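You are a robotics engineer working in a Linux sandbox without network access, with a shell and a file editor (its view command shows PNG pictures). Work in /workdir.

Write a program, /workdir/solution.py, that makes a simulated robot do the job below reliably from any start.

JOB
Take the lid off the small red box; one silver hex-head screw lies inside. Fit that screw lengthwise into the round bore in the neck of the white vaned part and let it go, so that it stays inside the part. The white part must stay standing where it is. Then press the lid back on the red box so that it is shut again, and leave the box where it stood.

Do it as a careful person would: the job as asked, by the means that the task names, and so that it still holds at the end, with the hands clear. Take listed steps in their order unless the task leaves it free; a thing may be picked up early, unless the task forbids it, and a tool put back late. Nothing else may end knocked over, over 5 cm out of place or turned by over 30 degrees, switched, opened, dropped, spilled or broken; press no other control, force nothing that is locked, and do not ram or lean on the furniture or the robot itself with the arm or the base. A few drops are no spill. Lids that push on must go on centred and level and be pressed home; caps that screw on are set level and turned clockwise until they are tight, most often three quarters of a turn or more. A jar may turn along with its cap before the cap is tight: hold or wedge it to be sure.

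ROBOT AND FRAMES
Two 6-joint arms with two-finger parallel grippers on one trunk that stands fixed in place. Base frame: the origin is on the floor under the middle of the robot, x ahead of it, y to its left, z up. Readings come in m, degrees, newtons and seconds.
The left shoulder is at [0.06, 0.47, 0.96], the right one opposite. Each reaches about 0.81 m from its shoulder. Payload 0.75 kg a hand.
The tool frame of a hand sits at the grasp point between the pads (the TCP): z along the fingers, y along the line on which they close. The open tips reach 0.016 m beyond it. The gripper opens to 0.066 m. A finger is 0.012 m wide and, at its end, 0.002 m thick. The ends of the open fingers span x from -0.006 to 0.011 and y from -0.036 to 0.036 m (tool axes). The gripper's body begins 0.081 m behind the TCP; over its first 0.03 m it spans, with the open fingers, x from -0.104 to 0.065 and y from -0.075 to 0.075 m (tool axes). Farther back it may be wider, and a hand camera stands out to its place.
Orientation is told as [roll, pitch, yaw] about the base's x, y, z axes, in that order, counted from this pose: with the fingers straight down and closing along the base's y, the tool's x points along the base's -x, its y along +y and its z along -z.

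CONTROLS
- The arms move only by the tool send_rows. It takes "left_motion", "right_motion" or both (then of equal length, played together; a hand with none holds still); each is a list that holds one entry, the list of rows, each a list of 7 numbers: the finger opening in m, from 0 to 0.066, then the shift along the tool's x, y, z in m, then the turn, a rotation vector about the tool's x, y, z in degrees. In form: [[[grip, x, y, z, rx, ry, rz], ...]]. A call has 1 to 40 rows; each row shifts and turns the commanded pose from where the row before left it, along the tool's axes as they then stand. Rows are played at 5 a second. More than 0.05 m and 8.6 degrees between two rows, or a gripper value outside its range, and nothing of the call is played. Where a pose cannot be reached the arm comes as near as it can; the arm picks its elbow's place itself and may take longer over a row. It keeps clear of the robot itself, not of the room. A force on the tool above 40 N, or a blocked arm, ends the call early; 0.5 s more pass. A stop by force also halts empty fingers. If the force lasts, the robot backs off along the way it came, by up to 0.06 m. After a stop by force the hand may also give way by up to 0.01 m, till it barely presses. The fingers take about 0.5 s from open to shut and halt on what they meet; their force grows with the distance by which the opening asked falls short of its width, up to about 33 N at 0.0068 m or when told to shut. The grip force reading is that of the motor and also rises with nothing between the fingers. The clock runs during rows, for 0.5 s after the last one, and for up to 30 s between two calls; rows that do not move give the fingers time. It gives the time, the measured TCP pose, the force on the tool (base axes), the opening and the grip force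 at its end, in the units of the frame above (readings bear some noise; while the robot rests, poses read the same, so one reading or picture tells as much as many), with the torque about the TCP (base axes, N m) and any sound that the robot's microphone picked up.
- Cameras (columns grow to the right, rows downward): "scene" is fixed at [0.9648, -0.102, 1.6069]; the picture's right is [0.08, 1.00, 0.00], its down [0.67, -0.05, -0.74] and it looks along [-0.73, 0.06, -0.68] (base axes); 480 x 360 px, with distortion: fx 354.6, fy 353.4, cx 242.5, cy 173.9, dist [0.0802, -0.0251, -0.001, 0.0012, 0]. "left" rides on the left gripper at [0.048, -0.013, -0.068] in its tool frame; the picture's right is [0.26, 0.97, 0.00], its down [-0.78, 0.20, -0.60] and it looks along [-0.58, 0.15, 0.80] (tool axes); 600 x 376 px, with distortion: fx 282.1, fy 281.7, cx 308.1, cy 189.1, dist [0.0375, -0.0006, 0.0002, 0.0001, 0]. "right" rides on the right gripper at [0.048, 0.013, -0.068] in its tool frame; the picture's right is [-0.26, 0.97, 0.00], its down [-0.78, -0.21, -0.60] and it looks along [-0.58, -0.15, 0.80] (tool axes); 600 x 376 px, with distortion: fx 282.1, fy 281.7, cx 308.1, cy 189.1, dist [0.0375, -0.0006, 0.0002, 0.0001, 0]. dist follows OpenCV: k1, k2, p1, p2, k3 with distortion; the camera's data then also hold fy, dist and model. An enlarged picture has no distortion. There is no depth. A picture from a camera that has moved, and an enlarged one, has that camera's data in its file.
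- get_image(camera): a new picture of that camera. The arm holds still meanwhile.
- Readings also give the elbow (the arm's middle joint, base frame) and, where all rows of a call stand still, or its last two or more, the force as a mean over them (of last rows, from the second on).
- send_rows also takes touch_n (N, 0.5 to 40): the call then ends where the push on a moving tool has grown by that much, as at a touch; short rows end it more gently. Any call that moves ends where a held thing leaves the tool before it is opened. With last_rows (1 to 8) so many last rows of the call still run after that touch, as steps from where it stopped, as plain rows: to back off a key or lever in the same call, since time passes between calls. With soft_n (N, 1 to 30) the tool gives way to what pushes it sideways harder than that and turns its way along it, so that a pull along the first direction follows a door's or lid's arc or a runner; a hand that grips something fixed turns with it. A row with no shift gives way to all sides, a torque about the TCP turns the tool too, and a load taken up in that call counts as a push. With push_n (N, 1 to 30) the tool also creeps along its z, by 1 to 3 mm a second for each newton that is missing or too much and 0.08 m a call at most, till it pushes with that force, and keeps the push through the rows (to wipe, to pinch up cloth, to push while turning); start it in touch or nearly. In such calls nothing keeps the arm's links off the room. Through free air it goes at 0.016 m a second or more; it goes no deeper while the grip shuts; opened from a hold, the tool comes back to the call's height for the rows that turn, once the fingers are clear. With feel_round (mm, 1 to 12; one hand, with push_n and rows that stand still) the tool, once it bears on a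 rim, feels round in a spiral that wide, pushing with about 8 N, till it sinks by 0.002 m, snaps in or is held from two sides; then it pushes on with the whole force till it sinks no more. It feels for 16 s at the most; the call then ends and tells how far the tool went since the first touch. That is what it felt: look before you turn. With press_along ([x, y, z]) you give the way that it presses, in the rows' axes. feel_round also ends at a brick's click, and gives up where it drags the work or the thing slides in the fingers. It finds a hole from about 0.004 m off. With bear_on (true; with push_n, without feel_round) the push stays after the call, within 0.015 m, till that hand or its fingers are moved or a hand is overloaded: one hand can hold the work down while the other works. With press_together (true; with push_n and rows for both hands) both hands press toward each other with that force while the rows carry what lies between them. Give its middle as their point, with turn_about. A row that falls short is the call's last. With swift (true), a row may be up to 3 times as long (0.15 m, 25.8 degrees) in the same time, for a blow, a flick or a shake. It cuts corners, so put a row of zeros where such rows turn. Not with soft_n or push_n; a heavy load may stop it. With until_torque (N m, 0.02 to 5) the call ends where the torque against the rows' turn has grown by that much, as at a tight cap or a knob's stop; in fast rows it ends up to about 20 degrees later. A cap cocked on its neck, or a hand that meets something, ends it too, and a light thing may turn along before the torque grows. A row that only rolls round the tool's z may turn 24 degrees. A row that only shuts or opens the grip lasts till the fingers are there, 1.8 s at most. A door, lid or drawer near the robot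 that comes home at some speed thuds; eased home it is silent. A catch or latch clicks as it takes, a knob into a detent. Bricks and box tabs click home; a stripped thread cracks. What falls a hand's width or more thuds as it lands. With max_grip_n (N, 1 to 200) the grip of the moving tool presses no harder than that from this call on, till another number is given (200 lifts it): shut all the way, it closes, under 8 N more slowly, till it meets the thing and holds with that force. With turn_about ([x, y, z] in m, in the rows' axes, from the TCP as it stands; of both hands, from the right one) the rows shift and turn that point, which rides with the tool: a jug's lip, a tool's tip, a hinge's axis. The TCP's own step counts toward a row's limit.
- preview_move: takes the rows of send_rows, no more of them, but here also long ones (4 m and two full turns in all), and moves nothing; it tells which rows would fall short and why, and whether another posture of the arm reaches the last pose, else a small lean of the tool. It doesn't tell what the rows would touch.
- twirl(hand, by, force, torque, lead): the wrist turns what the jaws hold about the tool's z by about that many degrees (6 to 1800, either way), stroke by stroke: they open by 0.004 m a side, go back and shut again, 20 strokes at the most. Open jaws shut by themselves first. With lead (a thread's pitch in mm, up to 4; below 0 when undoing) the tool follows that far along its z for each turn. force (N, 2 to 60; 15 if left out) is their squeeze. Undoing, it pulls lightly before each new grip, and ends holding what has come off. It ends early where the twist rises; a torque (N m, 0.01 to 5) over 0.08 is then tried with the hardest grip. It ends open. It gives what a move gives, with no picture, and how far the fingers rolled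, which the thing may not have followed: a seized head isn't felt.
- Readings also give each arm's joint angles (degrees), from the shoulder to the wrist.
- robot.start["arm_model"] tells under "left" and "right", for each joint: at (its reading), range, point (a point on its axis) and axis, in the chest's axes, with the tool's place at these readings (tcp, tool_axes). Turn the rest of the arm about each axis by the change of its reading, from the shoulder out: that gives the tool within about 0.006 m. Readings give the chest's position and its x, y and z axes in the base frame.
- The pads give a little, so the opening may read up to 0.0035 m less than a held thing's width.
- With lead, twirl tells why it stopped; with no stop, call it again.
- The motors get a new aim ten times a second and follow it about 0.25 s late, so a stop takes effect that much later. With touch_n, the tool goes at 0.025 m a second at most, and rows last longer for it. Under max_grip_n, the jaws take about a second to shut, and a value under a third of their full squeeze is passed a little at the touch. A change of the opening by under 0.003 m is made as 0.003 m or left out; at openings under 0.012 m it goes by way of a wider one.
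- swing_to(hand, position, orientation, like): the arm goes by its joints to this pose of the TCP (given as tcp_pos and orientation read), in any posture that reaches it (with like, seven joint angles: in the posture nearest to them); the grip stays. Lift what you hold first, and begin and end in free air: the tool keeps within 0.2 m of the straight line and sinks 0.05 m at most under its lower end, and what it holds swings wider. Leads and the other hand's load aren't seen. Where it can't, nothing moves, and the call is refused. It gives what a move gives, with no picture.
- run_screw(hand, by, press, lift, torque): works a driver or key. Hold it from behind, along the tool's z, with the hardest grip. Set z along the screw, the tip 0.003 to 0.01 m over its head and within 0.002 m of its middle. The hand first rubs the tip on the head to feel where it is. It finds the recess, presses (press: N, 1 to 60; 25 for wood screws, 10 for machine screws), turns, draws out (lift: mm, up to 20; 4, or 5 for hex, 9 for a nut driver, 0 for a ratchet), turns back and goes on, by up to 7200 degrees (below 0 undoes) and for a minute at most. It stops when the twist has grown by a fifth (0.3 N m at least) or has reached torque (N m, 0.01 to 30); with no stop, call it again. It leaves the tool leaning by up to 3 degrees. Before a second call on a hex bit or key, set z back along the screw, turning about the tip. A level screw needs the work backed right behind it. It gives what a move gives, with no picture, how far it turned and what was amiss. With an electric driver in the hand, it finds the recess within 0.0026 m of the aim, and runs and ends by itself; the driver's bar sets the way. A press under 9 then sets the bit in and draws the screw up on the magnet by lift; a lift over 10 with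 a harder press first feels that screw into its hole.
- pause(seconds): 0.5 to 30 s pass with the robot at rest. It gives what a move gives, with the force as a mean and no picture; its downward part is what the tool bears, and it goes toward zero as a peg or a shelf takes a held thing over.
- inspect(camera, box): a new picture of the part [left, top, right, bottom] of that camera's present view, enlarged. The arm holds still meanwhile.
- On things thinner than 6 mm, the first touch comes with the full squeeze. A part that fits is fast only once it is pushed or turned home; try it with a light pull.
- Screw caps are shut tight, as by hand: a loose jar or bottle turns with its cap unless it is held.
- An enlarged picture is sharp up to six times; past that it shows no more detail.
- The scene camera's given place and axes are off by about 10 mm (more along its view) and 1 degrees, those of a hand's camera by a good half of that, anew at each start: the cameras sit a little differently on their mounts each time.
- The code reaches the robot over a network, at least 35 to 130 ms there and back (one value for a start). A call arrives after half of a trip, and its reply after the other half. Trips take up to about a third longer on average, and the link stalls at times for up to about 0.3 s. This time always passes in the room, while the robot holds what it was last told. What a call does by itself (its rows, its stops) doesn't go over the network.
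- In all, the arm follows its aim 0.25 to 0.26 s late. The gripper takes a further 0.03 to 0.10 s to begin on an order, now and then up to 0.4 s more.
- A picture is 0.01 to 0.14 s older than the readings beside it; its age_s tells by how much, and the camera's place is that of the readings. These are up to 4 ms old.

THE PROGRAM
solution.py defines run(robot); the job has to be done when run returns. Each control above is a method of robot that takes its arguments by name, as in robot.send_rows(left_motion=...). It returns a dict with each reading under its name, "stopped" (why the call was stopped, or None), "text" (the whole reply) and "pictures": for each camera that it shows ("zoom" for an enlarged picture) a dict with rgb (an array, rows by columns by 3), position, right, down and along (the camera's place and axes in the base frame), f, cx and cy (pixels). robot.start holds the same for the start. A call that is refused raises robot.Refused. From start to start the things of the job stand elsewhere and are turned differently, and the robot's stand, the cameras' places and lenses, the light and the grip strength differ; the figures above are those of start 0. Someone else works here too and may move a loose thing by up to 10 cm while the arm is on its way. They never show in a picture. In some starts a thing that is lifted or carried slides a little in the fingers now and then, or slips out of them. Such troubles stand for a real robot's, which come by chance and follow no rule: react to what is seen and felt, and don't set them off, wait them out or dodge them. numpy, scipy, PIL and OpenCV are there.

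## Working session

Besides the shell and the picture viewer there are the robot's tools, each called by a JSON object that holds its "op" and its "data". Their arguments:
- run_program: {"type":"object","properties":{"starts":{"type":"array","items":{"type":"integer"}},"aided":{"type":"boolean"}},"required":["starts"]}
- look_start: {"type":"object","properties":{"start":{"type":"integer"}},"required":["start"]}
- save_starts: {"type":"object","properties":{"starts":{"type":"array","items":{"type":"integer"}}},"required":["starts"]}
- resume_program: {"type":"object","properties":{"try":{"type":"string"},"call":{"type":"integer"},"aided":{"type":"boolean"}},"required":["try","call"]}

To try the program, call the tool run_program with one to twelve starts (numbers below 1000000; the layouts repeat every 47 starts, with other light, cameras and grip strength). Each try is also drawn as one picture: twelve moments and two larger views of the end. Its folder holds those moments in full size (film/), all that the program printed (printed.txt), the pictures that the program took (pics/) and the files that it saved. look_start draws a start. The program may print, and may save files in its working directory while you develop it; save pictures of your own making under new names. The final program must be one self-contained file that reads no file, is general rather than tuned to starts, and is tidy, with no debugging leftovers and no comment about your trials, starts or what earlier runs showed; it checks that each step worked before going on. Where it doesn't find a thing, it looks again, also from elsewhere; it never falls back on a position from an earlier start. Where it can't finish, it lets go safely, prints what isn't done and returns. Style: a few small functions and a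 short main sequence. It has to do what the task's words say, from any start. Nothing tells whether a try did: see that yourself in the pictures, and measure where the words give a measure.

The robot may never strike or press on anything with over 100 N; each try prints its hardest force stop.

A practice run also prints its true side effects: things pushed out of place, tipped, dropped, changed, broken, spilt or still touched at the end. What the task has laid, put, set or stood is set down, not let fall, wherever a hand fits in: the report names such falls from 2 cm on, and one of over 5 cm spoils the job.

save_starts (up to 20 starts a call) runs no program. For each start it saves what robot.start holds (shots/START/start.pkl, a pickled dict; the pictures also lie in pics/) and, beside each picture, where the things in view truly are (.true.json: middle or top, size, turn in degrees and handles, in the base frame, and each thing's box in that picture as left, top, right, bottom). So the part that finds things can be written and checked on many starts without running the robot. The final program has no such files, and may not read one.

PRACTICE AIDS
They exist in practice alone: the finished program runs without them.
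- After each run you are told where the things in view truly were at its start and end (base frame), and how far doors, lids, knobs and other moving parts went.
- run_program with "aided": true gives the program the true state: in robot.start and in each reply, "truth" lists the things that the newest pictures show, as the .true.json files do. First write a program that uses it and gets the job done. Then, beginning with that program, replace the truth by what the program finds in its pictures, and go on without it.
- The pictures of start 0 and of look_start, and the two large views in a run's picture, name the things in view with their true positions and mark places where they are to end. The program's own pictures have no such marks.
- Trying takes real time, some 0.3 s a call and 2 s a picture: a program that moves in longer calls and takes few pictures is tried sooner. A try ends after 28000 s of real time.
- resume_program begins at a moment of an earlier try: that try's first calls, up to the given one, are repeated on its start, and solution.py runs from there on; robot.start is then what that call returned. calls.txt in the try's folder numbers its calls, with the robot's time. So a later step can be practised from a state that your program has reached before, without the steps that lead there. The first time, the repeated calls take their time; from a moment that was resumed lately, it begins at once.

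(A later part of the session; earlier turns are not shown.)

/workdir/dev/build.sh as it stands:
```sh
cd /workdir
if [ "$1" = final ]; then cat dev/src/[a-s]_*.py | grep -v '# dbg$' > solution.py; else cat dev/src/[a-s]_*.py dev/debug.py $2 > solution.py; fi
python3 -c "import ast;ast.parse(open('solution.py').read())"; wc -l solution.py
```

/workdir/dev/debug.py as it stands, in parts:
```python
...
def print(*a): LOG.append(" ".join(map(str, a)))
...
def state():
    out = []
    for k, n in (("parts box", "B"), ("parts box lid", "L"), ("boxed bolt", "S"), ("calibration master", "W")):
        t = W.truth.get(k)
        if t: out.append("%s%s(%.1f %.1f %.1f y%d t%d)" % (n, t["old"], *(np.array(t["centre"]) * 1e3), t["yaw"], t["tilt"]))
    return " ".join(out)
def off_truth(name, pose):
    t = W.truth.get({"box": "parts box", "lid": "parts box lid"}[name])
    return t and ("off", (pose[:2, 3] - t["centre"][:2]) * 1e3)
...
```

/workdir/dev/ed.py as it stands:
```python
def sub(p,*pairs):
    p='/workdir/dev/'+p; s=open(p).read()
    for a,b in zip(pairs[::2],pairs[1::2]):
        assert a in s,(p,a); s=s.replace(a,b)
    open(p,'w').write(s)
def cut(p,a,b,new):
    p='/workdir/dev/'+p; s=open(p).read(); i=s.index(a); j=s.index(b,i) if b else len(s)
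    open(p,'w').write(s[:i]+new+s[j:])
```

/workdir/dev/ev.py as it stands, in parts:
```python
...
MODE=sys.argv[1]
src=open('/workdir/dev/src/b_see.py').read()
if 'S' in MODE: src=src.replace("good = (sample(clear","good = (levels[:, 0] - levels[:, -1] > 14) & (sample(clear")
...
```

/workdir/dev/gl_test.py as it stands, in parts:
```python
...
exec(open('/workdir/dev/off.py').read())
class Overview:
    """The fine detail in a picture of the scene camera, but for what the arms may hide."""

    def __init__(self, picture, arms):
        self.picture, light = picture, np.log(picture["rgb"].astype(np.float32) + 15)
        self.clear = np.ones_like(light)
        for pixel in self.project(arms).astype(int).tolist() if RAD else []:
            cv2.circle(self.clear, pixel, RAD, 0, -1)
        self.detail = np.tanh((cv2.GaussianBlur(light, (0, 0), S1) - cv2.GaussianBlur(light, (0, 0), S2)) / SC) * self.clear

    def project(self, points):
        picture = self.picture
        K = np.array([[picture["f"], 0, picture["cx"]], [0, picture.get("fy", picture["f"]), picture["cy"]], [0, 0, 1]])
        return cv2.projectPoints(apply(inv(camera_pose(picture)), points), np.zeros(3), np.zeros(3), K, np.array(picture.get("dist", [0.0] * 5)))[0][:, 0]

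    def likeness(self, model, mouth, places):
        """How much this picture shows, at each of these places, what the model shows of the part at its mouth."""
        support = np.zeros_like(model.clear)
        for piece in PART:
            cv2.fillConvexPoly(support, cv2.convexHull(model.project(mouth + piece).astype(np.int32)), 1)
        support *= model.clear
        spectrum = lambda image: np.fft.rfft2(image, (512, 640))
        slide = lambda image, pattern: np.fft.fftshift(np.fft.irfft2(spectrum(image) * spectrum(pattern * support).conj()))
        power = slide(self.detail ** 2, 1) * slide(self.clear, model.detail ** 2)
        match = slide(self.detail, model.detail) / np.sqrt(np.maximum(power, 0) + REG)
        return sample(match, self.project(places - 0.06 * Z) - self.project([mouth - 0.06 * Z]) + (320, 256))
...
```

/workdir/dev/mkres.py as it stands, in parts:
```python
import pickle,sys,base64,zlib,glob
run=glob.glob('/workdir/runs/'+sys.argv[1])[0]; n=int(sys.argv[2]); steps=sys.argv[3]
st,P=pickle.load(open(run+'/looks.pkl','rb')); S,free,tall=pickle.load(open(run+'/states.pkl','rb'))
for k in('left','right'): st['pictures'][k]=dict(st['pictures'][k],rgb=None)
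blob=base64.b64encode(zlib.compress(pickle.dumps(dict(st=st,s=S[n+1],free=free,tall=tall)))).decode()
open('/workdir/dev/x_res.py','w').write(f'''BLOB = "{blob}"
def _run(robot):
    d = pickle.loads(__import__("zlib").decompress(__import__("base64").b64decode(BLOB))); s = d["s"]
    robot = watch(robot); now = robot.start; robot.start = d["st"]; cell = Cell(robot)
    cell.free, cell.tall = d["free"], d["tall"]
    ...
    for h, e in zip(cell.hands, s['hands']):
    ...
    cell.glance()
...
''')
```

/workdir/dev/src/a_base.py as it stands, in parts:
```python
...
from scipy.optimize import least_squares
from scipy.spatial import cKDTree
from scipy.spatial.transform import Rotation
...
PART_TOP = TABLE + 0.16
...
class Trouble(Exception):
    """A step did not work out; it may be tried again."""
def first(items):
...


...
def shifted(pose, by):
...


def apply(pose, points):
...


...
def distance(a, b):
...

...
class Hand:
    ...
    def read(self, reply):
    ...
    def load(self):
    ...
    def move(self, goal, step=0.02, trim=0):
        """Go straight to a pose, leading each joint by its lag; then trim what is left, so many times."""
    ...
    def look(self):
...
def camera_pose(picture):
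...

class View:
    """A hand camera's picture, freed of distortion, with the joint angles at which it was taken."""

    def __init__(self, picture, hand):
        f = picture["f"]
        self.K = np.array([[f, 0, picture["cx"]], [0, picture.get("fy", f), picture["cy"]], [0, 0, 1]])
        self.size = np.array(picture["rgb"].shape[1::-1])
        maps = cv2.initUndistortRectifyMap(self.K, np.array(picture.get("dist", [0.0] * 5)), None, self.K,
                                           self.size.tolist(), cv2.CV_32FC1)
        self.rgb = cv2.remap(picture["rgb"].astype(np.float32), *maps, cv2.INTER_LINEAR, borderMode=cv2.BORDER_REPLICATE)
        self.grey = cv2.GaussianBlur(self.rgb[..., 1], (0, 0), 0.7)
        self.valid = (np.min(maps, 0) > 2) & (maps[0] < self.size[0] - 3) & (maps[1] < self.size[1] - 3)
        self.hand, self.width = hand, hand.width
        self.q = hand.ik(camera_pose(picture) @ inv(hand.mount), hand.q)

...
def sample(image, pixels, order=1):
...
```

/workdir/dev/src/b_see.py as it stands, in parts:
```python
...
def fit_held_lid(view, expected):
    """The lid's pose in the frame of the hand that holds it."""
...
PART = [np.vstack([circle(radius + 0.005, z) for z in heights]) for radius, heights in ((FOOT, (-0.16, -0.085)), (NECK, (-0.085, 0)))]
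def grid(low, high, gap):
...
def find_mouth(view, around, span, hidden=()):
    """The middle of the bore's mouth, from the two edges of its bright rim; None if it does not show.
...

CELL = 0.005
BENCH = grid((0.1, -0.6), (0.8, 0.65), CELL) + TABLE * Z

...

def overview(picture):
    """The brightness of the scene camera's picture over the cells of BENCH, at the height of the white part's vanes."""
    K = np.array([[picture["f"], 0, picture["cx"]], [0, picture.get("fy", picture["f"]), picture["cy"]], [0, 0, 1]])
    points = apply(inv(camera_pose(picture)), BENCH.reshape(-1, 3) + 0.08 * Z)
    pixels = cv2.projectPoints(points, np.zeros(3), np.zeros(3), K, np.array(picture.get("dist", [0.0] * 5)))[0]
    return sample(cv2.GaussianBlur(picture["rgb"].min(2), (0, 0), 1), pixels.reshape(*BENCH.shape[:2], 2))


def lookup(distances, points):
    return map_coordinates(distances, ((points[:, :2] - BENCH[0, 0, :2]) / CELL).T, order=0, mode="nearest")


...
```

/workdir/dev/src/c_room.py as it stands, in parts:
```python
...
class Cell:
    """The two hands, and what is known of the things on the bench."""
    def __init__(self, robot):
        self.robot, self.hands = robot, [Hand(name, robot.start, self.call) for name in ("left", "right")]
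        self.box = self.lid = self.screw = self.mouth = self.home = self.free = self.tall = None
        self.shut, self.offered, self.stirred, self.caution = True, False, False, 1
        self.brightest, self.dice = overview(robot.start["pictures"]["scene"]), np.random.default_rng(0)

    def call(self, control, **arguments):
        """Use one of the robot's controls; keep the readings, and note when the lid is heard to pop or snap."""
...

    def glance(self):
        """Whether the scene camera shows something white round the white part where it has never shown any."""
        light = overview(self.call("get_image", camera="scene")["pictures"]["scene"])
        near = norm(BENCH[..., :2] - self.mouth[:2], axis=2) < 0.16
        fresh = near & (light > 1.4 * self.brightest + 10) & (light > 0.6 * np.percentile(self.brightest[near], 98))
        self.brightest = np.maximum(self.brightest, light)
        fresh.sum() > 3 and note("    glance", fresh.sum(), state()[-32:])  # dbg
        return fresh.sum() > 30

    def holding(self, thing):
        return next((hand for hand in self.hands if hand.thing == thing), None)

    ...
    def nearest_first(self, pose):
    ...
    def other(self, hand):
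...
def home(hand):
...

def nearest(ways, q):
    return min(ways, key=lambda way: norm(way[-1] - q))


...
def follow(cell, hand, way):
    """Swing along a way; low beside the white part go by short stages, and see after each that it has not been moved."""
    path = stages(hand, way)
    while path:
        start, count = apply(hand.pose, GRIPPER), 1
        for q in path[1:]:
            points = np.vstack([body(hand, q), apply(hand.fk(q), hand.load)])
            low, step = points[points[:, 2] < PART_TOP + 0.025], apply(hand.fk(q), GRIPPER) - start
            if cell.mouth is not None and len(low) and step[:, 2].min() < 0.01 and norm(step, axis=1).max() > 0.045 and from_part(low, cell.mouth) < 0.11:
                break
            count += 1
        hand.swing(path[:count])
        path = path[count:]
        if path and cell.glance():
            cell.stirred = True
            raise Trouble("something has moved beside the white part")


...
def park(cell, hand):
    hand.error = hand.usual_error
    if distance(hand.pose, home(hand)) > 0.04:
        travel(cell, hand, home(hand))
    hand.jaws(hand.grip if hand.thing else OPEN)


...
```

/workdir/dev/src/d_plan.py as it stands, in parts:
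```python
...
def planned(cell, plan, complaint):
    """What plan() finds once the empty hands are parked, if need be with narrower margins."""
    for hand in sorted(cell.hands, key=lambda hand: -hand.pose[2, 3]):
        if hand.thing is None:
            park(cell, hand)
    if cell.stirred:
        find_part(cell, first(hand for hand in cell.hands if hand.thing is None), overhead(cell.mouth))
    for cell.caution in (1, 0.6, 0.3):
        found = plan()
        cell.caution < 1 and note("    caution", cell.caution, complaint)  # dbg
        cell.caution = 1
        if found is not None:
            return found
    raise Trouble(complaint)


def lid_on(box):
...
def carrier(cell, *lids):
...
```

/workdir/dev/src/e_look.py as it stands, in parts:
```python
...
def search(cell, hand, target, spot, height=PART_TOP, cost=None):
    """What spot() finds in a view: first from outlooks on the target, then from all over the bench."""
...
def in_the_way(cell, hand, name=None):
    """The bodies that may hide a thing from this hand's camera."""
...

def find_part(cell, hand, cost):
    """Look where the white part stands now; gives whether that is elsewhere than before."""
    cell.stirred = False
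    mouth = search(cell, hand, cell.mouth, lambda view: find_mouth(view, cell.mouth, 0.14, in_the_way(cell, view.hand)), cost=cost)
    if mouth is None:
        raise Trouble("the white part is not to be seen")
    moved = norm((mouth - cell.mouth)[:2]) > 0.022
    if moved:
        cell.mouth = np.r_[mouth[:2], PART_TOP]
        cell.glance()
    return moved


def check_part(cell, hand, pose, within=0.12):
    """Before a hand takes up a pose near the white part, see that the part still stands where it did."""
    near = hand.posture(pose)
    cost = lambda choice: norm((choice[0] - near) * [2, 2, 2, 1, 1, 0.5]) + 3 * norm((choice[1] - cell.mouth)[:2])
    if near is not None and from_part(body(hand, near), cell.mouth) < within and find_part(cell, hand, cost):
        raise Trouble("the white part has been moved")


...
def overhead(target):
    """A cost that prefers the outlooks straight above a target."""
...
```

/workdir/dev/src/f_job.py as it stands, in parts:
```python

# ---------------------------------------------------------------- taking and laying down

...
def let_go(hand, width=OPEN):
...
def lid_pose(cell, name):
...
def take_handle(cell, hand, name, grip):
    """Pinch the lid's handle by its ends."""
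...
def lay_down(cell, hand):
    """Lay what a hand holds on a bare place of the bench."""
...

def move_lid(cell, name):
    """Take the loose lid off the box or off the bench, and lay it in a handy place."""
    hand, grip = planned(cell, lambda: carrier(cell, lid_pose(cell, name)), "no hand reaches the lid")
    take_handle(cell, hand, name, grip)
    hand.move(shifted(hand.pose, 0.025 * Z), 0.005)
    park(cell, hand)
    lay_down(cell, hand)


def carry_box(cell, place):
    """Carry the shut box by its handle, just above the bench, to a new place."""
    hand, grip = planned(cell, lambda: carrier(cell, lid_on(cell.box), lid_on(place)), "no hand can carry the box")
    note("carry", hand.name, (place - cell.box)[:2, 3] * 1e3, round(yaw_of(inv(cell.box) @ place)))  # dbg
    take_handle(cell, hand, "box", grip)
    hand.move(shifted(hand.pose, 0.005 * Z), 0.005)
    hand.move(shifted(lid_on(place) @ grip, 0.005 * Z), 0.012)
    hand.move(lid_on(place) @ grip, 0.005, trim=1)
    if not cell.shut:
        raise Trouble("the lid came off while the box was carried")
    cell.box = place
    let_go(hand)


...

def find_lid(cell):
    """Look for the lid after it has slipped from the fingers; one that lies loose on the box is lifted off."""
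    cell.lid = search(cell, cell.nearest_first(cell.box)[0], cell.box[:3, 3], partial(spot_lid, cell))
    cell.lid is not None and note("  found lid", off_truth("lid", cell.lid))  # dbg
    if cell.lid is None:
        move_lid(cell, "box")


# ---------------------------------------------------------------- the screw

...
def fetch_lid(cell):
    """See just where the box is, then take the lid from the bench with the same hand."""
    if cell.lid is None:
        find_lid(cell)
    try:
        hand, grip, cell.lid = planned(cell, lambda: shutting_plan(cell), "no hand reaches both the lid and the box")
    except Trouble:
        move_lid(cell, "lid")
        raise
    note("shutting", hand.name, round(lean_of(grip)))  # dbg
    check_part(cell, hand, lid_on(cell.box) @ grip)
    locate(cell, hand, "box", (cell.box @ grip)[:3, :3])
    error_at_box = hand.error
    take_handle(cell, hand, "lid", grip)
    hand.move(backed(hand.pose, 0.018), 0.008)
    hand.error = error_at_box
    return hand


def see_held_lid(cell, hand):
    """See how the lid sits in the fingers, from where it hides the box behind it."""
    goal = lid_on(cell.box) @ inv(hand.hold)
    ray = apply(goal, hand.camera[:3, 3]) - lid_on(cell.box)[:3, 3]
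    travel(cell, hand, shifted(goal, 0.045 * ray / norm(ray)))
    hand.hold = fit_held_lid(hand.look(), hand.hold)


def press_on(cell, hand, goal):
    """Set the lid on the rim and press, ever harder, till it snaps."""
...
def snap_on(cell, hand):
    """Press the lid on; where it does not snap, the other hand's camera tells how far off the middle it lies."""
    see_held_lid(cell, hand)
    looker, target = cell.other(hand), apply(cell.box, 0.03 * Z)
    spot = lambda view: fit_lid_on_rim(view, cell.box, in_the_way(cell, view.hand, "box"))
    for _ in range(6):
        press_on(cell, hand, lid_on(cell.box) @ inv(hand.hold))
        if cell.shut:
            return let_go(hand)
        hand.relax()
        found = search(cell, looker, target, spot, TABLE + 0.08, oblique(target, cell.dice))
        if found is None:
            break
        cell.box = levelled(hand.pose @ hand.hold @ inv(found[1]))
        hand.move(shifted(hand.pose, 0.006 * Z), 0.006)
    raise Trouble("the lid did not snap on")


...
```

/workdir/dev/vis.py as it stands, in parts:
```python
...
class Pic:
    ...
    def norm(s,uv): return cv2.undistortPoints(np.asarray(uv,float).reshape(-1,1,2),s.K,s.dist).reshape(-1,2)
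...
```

```bash
cd /workdir && cp -r dev/src dev/src_bak11 && cd dev && python3 - <<'EOF'
exec(open('/workdir/dev/ed.py').read())
sub('src/a_base.py','from scipy.spatial import cKDTree','from scipy.signal import correlate\nfrom scipy.spatial import cKDTree')
cut('src/b_see.py','def overview(picture):','def lookup(','')
sub('src/b_see.py','''CELL = 0.005
''','''class Overview:
    """The fine detail in a picture of the scene camera, and where the white part's mouth is taken to be in it."""

    def __init__(self, picture, mouth):
        self.picture, self.mouth, light = picture, mouth, np.log(picture["rgb"].min(2) + 15.0)
        self.detail = np.tanh((cv2.GaussianBlur(light, (0, 0), 1.2) - cv2.GaussianBlur(light, (0, 0), 3)) / 0.06)

    def project(self, points):
        points = apply(inv(camera_pose(self.picture)), points)
        return cv2.projectPoints(points, np.zeros(3), np.zeros(3), *lens(self.picture))[0][:, 0]

    def matches(self, other, places):
        """How well another overview shows the part as this one does, with the mouth at each of these places."""
        outline = np.zeros(self.detail.shape, np.uint8)
        for piece in PART:
            cv2.fillConvexPoly(outline, cv2.convexHull(self.project(self.mouth + piece).astype(np.int32)), 1)
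        part = self.detail * outline
        power = np.abs(correlate(other.detail ** 2, outline, method="fft")) * (part ** 2).sum()
        match = correlate(other.detail, part, method="fft") / np.sqrt(power + 1e4)
        shifts = self.project(places - 0.06 * Z) - self.project([self.mouth - 0.06 * Z])
        return sample(match, shifts + outline.shape[::-1] - 1)


CELL = 0.005
''')
sub('src/a_base.py','''class View:''','''def lens(picture):
    """The camera matrix and the distortion."""
    f = picture["f"]
    return np.array([[f, 0, picture["cx"]], [0, picture.get("fy", f), picture["cy"]], [0, 0, 1]]), np.array(picture.get("dist", [0.0] * 5))


class View:''','''        f = picture["f"]
        self.K = np.array([[f, 0, picture["cx"]], [0, picture.get("fy", f), picture["cy"]], [0, 0, 1]])
        self.size = np.array(picture["rgb"].shape[1::-1])
        maps = cv2.initUndistortRectifyMap(self.K, np.array(picture.get("dist", [0.0] * 5)), None, self.K,
                                           self.size.tolist(), cv2.CV_32FC1)
''','''        (self.K, distortion), self.size = lens(picture), picture["rgb"].shape[1::-1]
        maps = cv2.initUndistortRectifyMap(self.K, distortion, None, self.K, self.size, cv2.CV_32FC1)
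''')
sub('src/c_room.py','self.home = self.free = self.tall = None','self.home = self.free = self.tall = self.scene = None',
'''        self.brightest, self.dice = overview(robot.start["pictures"]["scene"]), np.random.default_rng(0)
''','''        self.dice = np.random.default_rng(0)
''',
'''        if path and cell.glance():
            cell.stirred = True
            raise Trouble("something has moved beside the white part")
''','''        if path and cell.scene:
            cell.watch_part()
''',
'if cell.mouth is not None and len(low)','if cell.scene and len(low)',
'if path and cell.scene:','if path:')
cut('src/c_room.py','    def glance(self):','    def holding(','''    def overview(self):
        return Overview(self.call("get_image", camera="scene")["pictures"]["scene"], self.mouth)

    def watch_part(self):
        """Raise a trouble if the scene camera shows the white part in a new place, and note that place."""
        places = self.scene.mouth + grid((-0.12, -0.12), (0.12, 0.12), 0.003).reshape(-1, 3)
        now, before = (self.scene.matches(overview, places) for overview in (self.overview(), self.scene))
        gain = (now - np.maximum(before, 0)) * (now > now[norm(places - self.mouth, axis=1) < 0.025].max())
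        gain.max() > 0.2 and note("    glance", int(gain.max() * 100), places[gain.argmax()] * 1e3, state()[-32:])  # dbg
        if gain.max() > 0.33:
            self.mouth, self.stirred = places[gain.argmax()], True
            raise Trouble("the white part has been moved")

''')
sub('src/d_plan.py','''    if cell.stirred:
        find_part(cell, first(hand for hand in cell.hands if hand.thing is None), overhead(cell.mouth))
''','''    if cell.stirred:
        looker = first(hand for hand in cell.hands if hand.thing is None)
        find_part(cell, looker, overhead(cell.mouth))
        park(cell, looker)
    cell.scene = cell.scene or cell.overview()
''')
cut('src/e_look.py','def find_part','def check_part','''def find_part(cell, hand, cost):
    """Look where the white part stands now; gives whether that is elsewhere than before."""
    before = cell.scene.mouth if cell.scene else cell.mouth
    mouth = search(cell, hand, cell.mouth, lambda view: find_mouth(view, before, 0.14, in_the_way(cell, view.hand)), cost=cost)
    if mouth is None:
        raise Trouble("the white part is not to be seen")
    moved = cell.stirred or norm((mouth - before)[:2]) > 0.022
    if moved:
        cell.mouth, cell.scene, cell.stirred = np.r_[mouth[:2], PART_TOP], None, False
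    return moved


''')
cut('src/f_job.py','def move_lid','def carry_box','''def lift_lid(cell, name):
    """Take the loose lid off the box or off the bench; gives the hand that holds it."""
    hand, grip = planned(cell, lambda: carrier(cell, lid_pose(cell, name)), "no hand reaches the lid")
    take_handle(cell, hand, name, grip)
    hand.move(shifted(hand.pose, 0.025 * Z), 0.005)
    return hand


''')
cut('src/f_job.py','def find_lid','# ------','''def find_lid(cell):
    """The lid's pose on the bench, looked for if it has slipped from the fingers; None if it does not lie there."""
    if cell.lid is None:
        cell.lid = search(cell, cell.nearest_first(cell.box)[0], cell.box[:3, 3], partial(spot_lid, cell))
        cell.lid is not None and note("  found lid", off_truth("lid", cell.lid))  # dbg
    return cell.lid


''')
sub('src/f_job.py','''    """See just where the box is, then take the lid from the bench with the same hand."""
    if cell.lid is None:
        find_lid(cell)
''','''    """See just where the box is, then take the lid with the same hand: from the bench, or from where it lies loose on the box."""
    if find_lid(cell) is None:
        return lift_lid(cell, "box")
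''','''        move_lid(cell, "lid")
        raise
''','''        park(cell, lift_lid(cell, "lid"))
        raise
''',
'''    if cell.lid is None:
        find_lid(cell)


def fit_screw''','''    if find_lid(cell) is None:
        lay_down(cell, lift_lid(cell, "box"))


def fit_screw''',
'''    """See how the lid sits in the fingers, from where it hides the box behind it."""
    goal = lid_on(cell.box) @ inv(hand.hold)
''','''    """See how the lid sits in the fingers, from where it hides the box behind it; gives how far it has slid."""
    goal, taken = lid_on(cell.box) @ inv(hand.hold), hand.hold
''','''    hand.hold = fit_held_lid(hand.look(), hand.hold)
''','''    hand.hold = fit_held_lid(hand.look(), taken)
    return distance(hand.hold, taken)
''',
'''    """Press the lid on; where it does not snap, the other hand's camera tells how far off the middle it lies."""
    see_held_lid(cell, hand)
''','''    """Press the lid on; where it does not snap, the other hand's camera tells how far off the middle it lies.
    A lid that has slid in the fingers is soon left on the rim, to be taken anew."""
    slid = see_held_lid(cell, hand) > 0.005
''','''    for _ in range(6):
        press_on(cell, hand, lid_on(cell.box) @ inv(hand.hold))
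        if cell.shut:
            return let_go(hand)
''','''    for attempt in range(6):
        press_on(cell, hand, lid_on(cell.box) @ inv(hand.hold))
        if cell.shut or (slid and attempt > 0):
            let_go(hand)
            break
''','''    raise Trouble("the lid did not snap on")
''','''    if not cell.shut:
        raise Trouble("the lid did not snap on")
''')
EOF
sed -i 's/    cell.glance()\n//' mkres.py; sed -i '/cell.glance()/d' mkres.py; grep -n "move_lid\|glance\|\.size\b" src/*.py | cut -c1-160; sed -n '/^def follow/,/^def travel/p' src/c_room.py
cat > gl_test2.py <<'EOF'
def note(*a): pass
exec(open('/workdir/dev/off.py').read())
runs=sorted(glob.glob('/tmp/gl/*')); neg=0; t0=time.process_time(); n=0
for k,f in enumerate(runs):
    d=pickle.load(open(f,'rb')); G=d['G']; mv=norm(G[-1]['W']-G[0]['W'])>.02
    if not mv and k%8: continue
    pic=lambda g:dict(d['cam'],rgb=g['rgb'][...,None])
    c=Cell.__new__(Cell); c.mouth=np.r_[G[0]['W'][:2]+.003,PART_TOP]; c.scene=Overview(pic(G[0]),c.mouth); out=[]; first_moved=next((g['n'] for g in G if norm(g['W']-G[0]['W'])>.02),None)
    for g in G[1:]:
        c.overview=lambda:Overview(pic(g),c.mouth); n+=1
        try: c.watch_part()
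        except Trouble: out.append((g['n'],((c.mouth-g['W'])[:2]*1e3-3).round().tolist()))
    if mv or out: print(d['run'],first_moved,out)
print(n,(time.process_time()-t0)/n)
EOF
python3 gl_test2.py
```

```text
src/a_base.py:304:        (self.K, distortion), self.size = lens(picture), picture["rgb"].shape[1::-1]
src/a_base.py:305:        maps = cv2.initUndistortRectifyMap(self.K, distortion, None, self.K, self.size, cv2.CV_32FC1)
src/a_base.py:308:        self.valid = (np.min(maps, 0) > 2) & (maps[0] < self.size[0] - 3) & (maps[1] < self.size[1] - 3)
src/c_room.py:93:        gain.max() > 0.2 and note("    glance", int(gain.max() * 100), places[gain.argmax()] * 1e3, state()[-32:])  # dbg
def follow(cell, hand, way):
    """Swing along a way; low beside the white part go by short stages, and see after each that it has not been moved."""
    path = stages(hand, way)
    while path:
        start, count = apply(hand.pose, GRIPPER), 1
        for q in path[1:]:
            points = np.vstack([body(hand, q), apply(hand.fk(q), hand.load)])
            low, step = points[points[:, 2] < PART_TOP + 0.025], apply(hand.fk(q), GRIPPER) - start
            if cell.scene and len(low) and step[:, 2].min() < 0.01 and norm(step, axis=1).max() > 0.045 and from_part(low, cell.mouth) < 0.11:
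                break
            count += 1
        hand.swing(path[:count])
        path = path[count:]
        if path:
            cell.watch_part()


def travel(cell, hand, pose):
Traceback (most recent call last):
  File "/workdir/dev/gl_test2.py", line 11, in <module>
    try: c.watch_part()
         ~~~~~~~~~~~~^^
  File "/workdir/dev/src/c_room.py", line 93, in watch_part
    gain.max() > 0.2 and note("    glance", int(gain.max() * 100), places[gain.argmax()] * 1e3, state()[-32:])  # dbg
                                                                                                ^^^^^
NameError: name 'state' is not defined. Did you mean: 'stages'?
```

```bash
cd /workdir/dev && python3 - <<'EOF'
exec(open('/workdir/dev/ed.py').read())
sub('src/d_plan.py','''    cell.scene = cell.scene or cell.overview()
''','''    if cell.scene is None and all(map(parked, cell.hands)):
        cell.scene = cell.overview()
''')
sub('src/c_room.py','''    if distance(hand.pose, home(hand)) > 0.04:
        travel''','''    if not parked(hand):
        travel''','''def nearest(ways, q):''','''def parked(hand):
    return distance(hand.pose, home(hand)) < 0.04


def nearest(ways, q):''')
EOF
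sed -i '1a def state(): return ""' gl_test2.py; python3 gl_test2.py; cd ..; bash dev/build.sh
```

```text
125_start136 51 [(51, [-2.0, 0.0])]
125_start140 51 [(51, [-1.0, 2.0])]
126_start140 52 [(59, [2.0, -2.0])]
128_start150 50 [(50, [-1.0, 0.0])]
128_start165 119 [(119, [4.0, 1.0])]
129_start166 50 [(50, [-3.0, 4.0])]
131_start168 50 [(50, [1.0, -1.0]), (56, [1.0, -3.0])]
131_start175 79 [(79, [-1.0, -2.0])]
134_start181 72 [(72, [3.0, 0.0])]
134_start185 54 [(54, [-4.0, 1.0])]
134_start187 48 [(48, [-1.0, -1.0])]
136_start214 51 [(51, [-5.0, -3.0])]
136_start219 47 [(47, [-2.0, 2.0])]
140_start301 115 [(115, [-33.0, 2.0])]
857 0.0823469152823804
1816 solution.py
```

{"op": "run_program", "data": {"starts": [301,308,220,221,222,223,224,225,226,227,228,229], "aided": true}}

```text
start 301: the program ran to its end; ended at 705 s after 455 calls; force stops 0; side effects: none; picture: runs/141_start301/film.png
truly, at the start (base frame, m): parts box middle [0.43, -0.167, 0.802], turned -90.0 degrees; calibration master middle [0.476, 0.05, 0.86], turned -176.0 degrees; wing nut middle [0.37, 0.183, 0.79], turned -90.0 degrees; parts box lid middle [0.43, -0.167, 0.835], turned -90.0 degrees; swirler casting middle [0.62, 0.055, 0.86], turned -170.0 degrees
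truly, at the end (base frame, m): parts box middle [0.429, -0.165, 0.802], turned -90.0 degrees; calibration master middle [0.476, 0.05, 0.86], turned -176.0 degrees; parts box lid middle [0.429, -0.165, 0.835], turned 90.0 degrees; wing nut middle [0.37, 0.183, 0.79], turned -90.0 degrees
take_lid_off: the lid did not come off
take_lid_off: the lid did not come off
Done.
cpu 22 sim 705.0 calls 455 | B(429.0 -165.0 802.0 y-90 t0) L(429.0 -165.0 835.0 y90 t0) S~(477.0 50.0 834.0 y-57 t94) W(476.0 50.0 860.0 y-176 t0)

start 308: the program ran to its end; ended at 456 s after 253 calls; force stops 0; side effects: none; picture: runs/141_start308/film.png
truly, at the start (base frame, m): parts box middle [0.43, -0.123, 0.802], turned -90.0 degrees; calibration master middle [0.461, 0.049, 0.86], turned 45.0 degrees; parts box lid middle [0.43, -0.123, 0.835], turned -90.0 degrees; wing nut middle [0.37, 0.227, 0.79], turned -90.0 degrees; swirler casting middle [0.61, -0.085, 0.86], turned 170.0 degrees; swirler casting middle [0.62, 0.055, 0.86], turned -170.0 degrees
truly, at the end (base frame, m): parts box middle [0.43, -0.126, 0.802], turned -91.0 degrees; calibration master middle [0.461, 0.049, 0.86], turned 45.0 degrees; green data cable middle [0.604, 0.391, 1.241]; grey trigger cable middle [0.604, 0.382, 1.27]; trigger plug middle [0.609, 0.331, 1.268], turned -120.0 degrees; parts box lid middle [0.43, -0.126, 0.835], turned -90.0 degrees
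Done.
cpu 16 sim 455.7 calls 253 | B(430.0 -126.0 802.0 y-91 t0) L(430.0 -126.0 835.0 y-90 t0) S~(459.0 49.0 834.0 y-123 t94) W(461.0 49.0 860.0 y45 t0)

start 220: the program ran to its end; ended at 440 s after 210 calls; force stops 0; side effects: none; picture: runs/141_start220/film.png
truly, at the start (base frame, m): parts box middle [0.38, -0.087, 0.802], turned -90.0 degrees; calibration master middle [0.333, 0.167, 0.86], turned -18.0 degrees; parts box lid middle [0.38, -0.087, 0.835], turned -90.0 degrees; wing nut middle [0.32, 0.263, 0.79], turned -90.0 degrees; swirler casting middle [0.56, -0.085, 0.86], turned 170.0 degrees; swirler casting middle [0.57, 0.055, 0.86], turned -170.0 degrees
truly, at the end (base frame, m): parts box middle [0.379, -0.087, 0.802], turned -90.0 degrees; calibration master middle [0.333, 0.167, 0.86], turned -18.0 degrees; wing nut middle [0.32, 0.263, 0.79], turned -90.0 degrees; parts box lid middle [0.379, -0.087, 0.835], turned -90.0 degrees
Done.
cpu 14 sim 439.6 calls 210 | B(379.0 -87.0 802.0 y-90 t0) L(379.0 -87.0 835.0 y-90 t0) S~(332.0 165.0 834.0 y-33 t94) W(333.0 167.0 860.0 y-18 t0)

start 221: the program ran to its end; ended at 420 s after 199 calls; force stops 0; side effects: none; picture: runs/141_start221/film.png
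truly, at the start (base frame, m): parts box middle [0.43, -0.234, 0.802], turned -90.0 degrees; calibration master middle [0.375, -0.003, 0.86], turned -166.0 degrees; spray can button middle [0.605, 0.665, 0.927], slid to -0.0 (shut 0.0, open 0.004); parts box lid middle [0.43, -0.234, 0.835], turned -90.0 degrees; black scanner lead middle [0.712, 0.497, 0.937]; matting spray can middle [0.605, 0.665, 0.848], turned -90.0 degrees; scanner box middle [0.755, 0.292, 1.23], turned -120.0 degrees
truly, at the end (base frame, m): parts box middle [0.429, -0.234, 0.802], turned -90.0 degrees; calibration master middle [0.375, -0.003, 0.86], turned -166.0 degrees; parts box lid middle [0.429, -0.234, 0.835], turned -90.0 degrees; wing nut middle [0.37, 0.116, 0.79], turned -90.0 degrees
truly, parts that move: spray can button slides from 0 (shut) to 4 (open) mm: -0 at the start, -0 to -0 on the way, -0 at the end
Done.
cpu 38 sim 419.5 calls 199 | B(429.0 -234.0 802.0 y-90 t0) L(429.0 -234.0 835.0 y-90 t0) S(377.0 -3.0 834.0 y-67 t94) W(375.0 -3.0 860.0 y-166 t0)

start 222: the program ran to its end; ended at 415 s after 217 calls; force stops 0; side effects: none; picture: runs/141_start222/film.png
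truly, at the start (base frame, m): parts box middle [0.43, -0.141, 0.802], turned -90.0 degrees; calibration master middle [0.469, 0.104, 0.86], turned -176.0 degrees; parts box lid middle [0.43, -0.141, 0.835], turned -90.0 degrees; wing nut middle [0.37, 0.209, 0.79], turned -90.0 degrees; data plug middle [0.6, 0.276, 1.226], turned -120.0 degrees; camera box data socket middle [0.629, 0.259, 1.226], slid to -0.0 (shut 0.0, open 0.0); swirler casting middle [0.61, -0.135, 0.86], turned 170.0 degrees; trigger plug middle [0.609, 0.281, 1.268], turned -120.0 degrees; camera box trigger socket middle [0.637, 0.265, 1.268], slid to 0.0 (shut 0.0, open 0.0); green data cable middle [0.604, 0.341, 1.241]; swirler casting middle [0.62, 0.005, 0.86], turned -170.0 degrees; grey trigger cable middle [0.604, 0.332, 1.27]
truly, at the end (base frame, m): parts box middle [0.427, -0.139, 0.802], turned -90.0 degrees; calibration master middle [0.469, 0.104, 0.86], turned -176.0 degrees; green data cable middle [0.604, 0.341, 1.241]; data plug middle [0.6, 0.276, 1.226], turned -120.0 degrees; grey trigger cable middle [0.604, 0.332, 1.27]; trigger plug middle [0.609, 0.281, 1.268], turned -120.0 degrees; camera box data socket middle [0.629, 0.259, 1.226], slid to -0.0 (shut 0.0, open 0.0); parts box lid middle [0.427, -0.139, 0.835], turned -90.0 degrees; camera box trigger socket middle [0.637, 0.265, 1.268], slid to 0.0 (shut 0.0, open 0.0)
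truly, parts that move: camera box data socket slides from 0 (shut) to 0 (open) mm: -0 at the start, -0 to -0 on the way, -0 at the end; camera box trigger socket slides from 0 (shut) to 0 (open) mm: 0 at the start, 0 to 0 on the way, 0 at the end
Done.
cpu 14 sim 415.1 calls 217 | B(427.0 -139.0 802.0 y-90 t0) L(427.0 -139.0 835.0 y-90 t0) S~(470.0 104.0 834.0 y-141 t94) W(469.0 104.0 860.0 y-176 t0)

start 223: the program ran to its end; ended at 429 s after 247 calls; force stops 0; side effects: none; picture: runs/141_start223/film.png
truly, at the start (base frame, m): parts box middle [0.43, -0.133, 0.802], turned -90.0 degrees; calibration master middle [0.513, 0.076, 0.86], turned 1.0 degrees; parts box lid middle [0.43, -0.133, 0.835], turned -90.0 degrees; data plug middle [0.6, 0.226, 1.226], turned -120.0 degrees; wing nut middle [0.37, 0.217, 0.79], turned -90.0 degrees; camera box data socket middle [0.629, 0.209, 1.226], slid to -0.0 (shut 0.0, open 0.0); trigger plug middle [0.609, 0.231, 1.268], turned -120.0 degrees; camera box trigger socket middle [0.637, 0.215, 1.268], slid to 0.0 (shut 0.0, open 0.0); swirler casting middle [0.61, -0.185, 0.86], turned 170.0 degrees; green data cable middle [0.604, 0.291, 1.241]; grey trigger cable middle [0.604, 0.282, 1.27]; swirler casting middle [0.62, -0.045, 0.86], turned -170.0 degrees
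truly, at the end (base frame, m): parts box middle [0.432, -0.133, 0.802], turned -90.0 degrees; calibration master middle [0.513, 0.076, 0.86], turned 1.0 degrees; green data cable middle [0.604, 0.291, 1.241]; data plug middle [0.6, 0.226, 1.226], turned -120.0 degrees; grey trigger cable middle [0.604, 0.282, 1.27]; trigger plug middle [0.609, 0.231, 1.268], turned -120.0 degrees; camera box data socket middle [0.629, 0.209, 1.226], slid to -0.0 (shut 0.0, open 0.0); parts box lid middle [0.432, -0.133, 0.835], turned -90.0 degrees; camera box trigger socket middle [0.637, 0.215, 1.268], slid to 0.0 (shut 0.0, open 0.0)
truly, parts that move: camera box data socket slides from 0 (shut) to 0 (open) mm: -0 at the start, -0 to -0 on the way, -0 at the end; camera box trigger socket slides from 0 (shut) to 0 (open) mm: 0 at the start, 0 to 0 on the way, 0 at the end
Done.
cpu 16 sim 429.2 calls 247 | B(432.0 -133.0 802.0 y-90 t0) L(432.0 -133.0 835.0 y-90 t0) S~(514.0 74.0 834.0 y-120 t94) W(513.0 76.0 860.0 y1 t0)

start 224: the program ran to its end; ended at 439 s after 203 calls; force stops 0; side effects: none; picture: runs/141_start224/film.png
truly, at the start (base frame, m): parts box middle [0.48, -0.106, 0.802], turned -90.0 degrees; calibration master middle [0.467, 0.152, 0.86], turned -89.0 degrees; parts box lid middle [0.48, -0.106, 0.835], turned -90.0 degrees; wing nut middle [0.42, 0.244, 0.79], turned -90.0 degrees
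truly, at the end (base frame, m): parts box middle [0.482, -0.105, 0.802], turned -91.0 degrees; calibration master middle [0.467, 0.152, 0.86], turned -89.0 degrees; wing nut middle [0.42, 0.244, 0.79], turned -90.0 degrees; parts box lid middle [0.482, -0.105, 0.835], turned -90.0 degrees
Done.
cpu 13 sim 438.9 calls 203 | B(482.0 -105.0 802.0 y-91 t0) L(482.0 -105.0 835.0 y-90 t0) S(470.0 152.0 834.0 y-40 t94) W(467.0 152.0 860.0 y-89 t0)

start 225: the program ran to its end; ended at 472 s after 264 calls; force stops 0; side effects: none; picture: runs/141_start225/film.png
truly, at the start (base frame, m): parts box middle [0.43, -0.082, 0.802], turned -90.0 degrees; calibration master middle [0.446, 0.108, 0.86], turned -44.0 degrees; parts box lid middle [0.43, -0.082, 0.835], turned -90.0 degrees; wing nut middle [0.37, 0.268, 0.79], turned -90.0 degrees; swirler casting middle [0.61, -0.085, 0.86], turned 170.0 degrees; swirler casting middle [0.62, 0.055, 0.86], turned -170.0 degrees
truly, at the end (base frame, m): parts box middle [0.43, -0.081, 0.802], turned -90.0 degrees; calibration master middle [0.446, 0.108, 0.86], turned -44.0 degrees; wing nut middle [0.37, 0.268, 0.79], turned -90.0 degrees; parts box lid middle [0.43, -0.081, 0.835], turned -90.0 degrees
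truly, parts that move: camera box data socket slides from 0 (shut) to 0 (open) mm: -0 at the start, -0 to -0 on the way, -0 at the end; camera box trigger socket slides from 0 (shut) to 0 (open) mm: 0 at the start, 0 to 0 on the way, 0 at the end
Done.
cpu 18 sim 472.3 calls 264 | B(430.0 -81.0 802.0 y-90 t0) L(430.0 -81.0 835.0 y-90 t0) S~(447.0 106.0 834.0 y-90 t94) W(446.0 108.0 860.0 y-44 t0)

start 226: the program ran to its end; ended at 411 s after 192 calls; force stops 0; side effects: none; picture: runs/141_start226/film.png
truly, at the start (base frame, m): parts box middle [0.38, 0.081, 0.802], turned -90.0 degrees; calibration master middle [0.435, 0.383, 0.86], turned -174.0 degrees; data plug middle [0.55, 0.326, 1.226], turned -120.0 degrees; camera box data socket middle [0.579, 0.309, 1.226], slid to -0.0 (shut 0.0, open 0.0); trigger plug middle [0.559, 0.331, 1.268], turned -120.0 degrees; green data cable middle [0.554, 0.391, 1.241]; grey trigger cable middle [0.554, 0.382, 1.27]; camera box trigger socket middle [0.587, 0.315, 1.268], slid to 0.0 (shut 0.0, open 0.0); parts box lid middle [0.38, 0.081, 0.835], turned -90.0 degrees; black link cable middle [0.607, 0.489, 1.161]; wing nut middle [0.32, 0.431, 0.79], turned -90.0 degrees; scanner box middle [0.705, 0.342, 1.23], turned -120.0 degrees; batch card middle [0.55, -0.67, 0.891], turned -85.0 degrees; swirler casting middle [0.57, 0.055, 0.86], turned -170.0 degrees
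truly, at the end (base frame, m): parts box middle [0.383, 0.081, 0.802], turned -89.0 degrees; calibration master middle [0.435, 0.383, 0.86], turned -174.0 degrees; data plug middle [0.55, 0.326, 1.226], turned -120.0 degrees; green data cable middle [0.554, 0.391, 1.241]; grey trigger cable middle [0.554, 0.382, 1.27]; trigger plug middle [0.559, 0.331, 1.268], turned -120.0 degrees; camera box data socket middle [0.579, 0.309, 1.226], slid to -0.0 (shut 0.0, open 0.0); wing nut middle [0.32, 0.431, 0.79], turned -90.0 degrees; camera box trigger socket middle [0.587, 0.315, 1.268], slid to 0.0 (shut 0.0, open 0.0); black link cable middle [0.607, 0.489, 1.161]; parts box lid middle [0.383, 0.081, 0.835], turned -89.0 degrees
truly, parts that move: camera box data socket slides from 0 (shut) to 0 (open) mm: -0 at the start, -0 to -0 on the way, -0 at the end; camera box trigger socket slides from 0 (shut) to 0 (open) mm: 0 at the start, 0 to 0 on the way, 0 at the end; spray can button slides from 0 (shut) to 4 (open) mm: -0 at the start, -0 to -0 on the way, -0 at the end
Done.
cpu 21 sim 411.0 calls 192 | B(383.0 81.0 802.0 y-89 t0) L(383.0 81.0 835.0 y-89 t0) S~(433.0 382.0 834.0 y-148 t94) W(435.0 383.0 860.0 y-174 t0)

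start 227: the program ran to its end; ended at 397 s after 181 calls; force stops 0; side effects: none; picture: runs/141_start227/film.png
truly, at the start (base frame, m): parts box middle [0.38, -0.125, 0.802], turned -90.0 degrees; calibration master middle [0.325, 0.11, 0.86], turned -93.0 degrees; parts box lid middle [0.38, -0.125, 0.835], turned -90.0 degrees; data plug middle [0.55, 0.276, 1.226], turned -120.0 degrees; wing nut middle [0.32, 0.225, 0.79], turned -90.0 degrees; green data cable middle [0.554, 0.341, 1.241]; swirler casting middle [0.56, -0.135, 0.86], turned 170.0 degrees; grey trigger cable middle [0.554, 0.332, 1.27]; swirler casting middle [0.57, 0.005, 0.86], turned -170.0 degrees
truly, at the end (base frame, m): parts box middle [0.383, -0.128, 0.802], turned -89.0 degrees; calibration master middle [0.325, 0.11, 0.86], turned -93.0 degrees; green data cable middle [0.554, 0.341, 1.241]; data plug middle [0.55, 0.276, 1.226], turned -120.0 degrees; grey trigger cable middle [0.554, 0.332, 1.27]; parts box lid middle [0.383, -0.128, 0.835], turned -89.0 degrees
Done.
cpu 17 sim 396.5 calls 181 | B(383.0 -128.0 802.0 y-89 t0) L(383.0 -128.0 835.0 y-89 t0) S(328.0 111.0 834.0 y-40 t94) W(325.0 110.0 860.0 y-93 t0)

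start 228: the program ran to its end; ended at 396 s after 196 calls; force stops 0; side effects: none; picture: runs/141_start228/film.png
truly, at the start (base frame, m): parts box middle [0.48, -0.065, 0.802], turned -90.0 degrees; calibration master middle [0.404, 0.184, 0.86], turned 148.0 degrees; parts box lid middle [0.48, -0.065, 0.835], turned -90.0 degrees; data plug middle [0.65, 0.226, 1.226], turned -120.0 degrees; wing nut middle [0.42, 0.285, 0.79], turned -90.0 degrees; camera box data socket middle [0.679, 0.209, 1.226], slid to -0.0 (shut 0.0, open 0.0); trigger plug middle [0.659, 0.231, 1.268], turned -120.0 degrees; green data cable middle [0.654, 0.291, 1.241]; grey trigger cable middle [0.654, 0.282, 1.27]; camera box trigger socket middle [0.687, 0.215, 1.268], slid to 0.0 (shut 0.0, open 0.0)
truly, at the end (base frame, m): parts box middle [0.477, -0.065, 0.802], turned -90.0 degrees; calibration master middle [0.404, 0.184, 0.86], turned 148.0 degrees; green data cable middle [0.654, 0.291, 1.241]; data plug middle [0.65, 0.226, 1.226], turned -120.0 degrees; grey trigger cable middle [0.654, 0.282, 1.27]; trigger plug middle [0.659, 0.231, 1.268], turned -120.0 degrees
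truly, parts that move: camera box data socket slides from 0 (shut) to 0 (open) mm: -0 at the start, -0 to -0 on the way, -0 at the end; camera box trigger socket slides from 0 (shut) to 0 (open) mm: 0 at the start, 0 to 0 on the way, 0 at the end
Done.
cpu 14 sim 395.8 calls 196 | B(477.0 -65.0 802.0 y-90 t0) L~(477.0 -65.0 835.0 y-90 t0) S~(402.0 181.0 834.0 y-71 t94) W(404.0 184.0 860.0 y148 t0)

start 229: the program ran to its end; ended at 655 s after 318 calls; force stops 0; side effects: none; picture: runs/141_start229/film.png
truly, at the start (base frame, m): parts box middle [0.43, 0.052, 0.802], turned -90.0 degrees; calibration master middle [0.353, 0.188, 0.86], turned 97.0 degrees; parts box lid middle [0.43, 0.052, 0.835], turned -90.0 degrees; wing nut middle [0.37, 0.402, 0.79], turned -90.0 degrees; swirler casting middle [0.61, -0.135, 0.86], turned 170.0 degrees; swirler casting middle [0.62, 0.005, 0.86], turned -170.0 degrees
truly, at the end (base frame, m): parts box middle [0.429, 0.051, 0.802], turned -90.0 degrees; calibration master middle [0.353, 0.188, 0.86], turned 97.0 degrees; wing nut middle [0.37, 0.402, 0.79], turned -90.0 degrees
truly, parts that move: spray can button slides from 0 (shut) to 4 (open) mm: -0 at the start, -0 to -0 on the way, -0 at the end
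Done.
cpu 38 sim 655.2 calls 318 | B(429.0 51.0 802.0 y-90 t0) L~(429.0 51.0 835.0 y-90 t0) S~(352.0 190.0 834.0 y89 t94) W(353.0 188.0 860.0 y97 t0)
```

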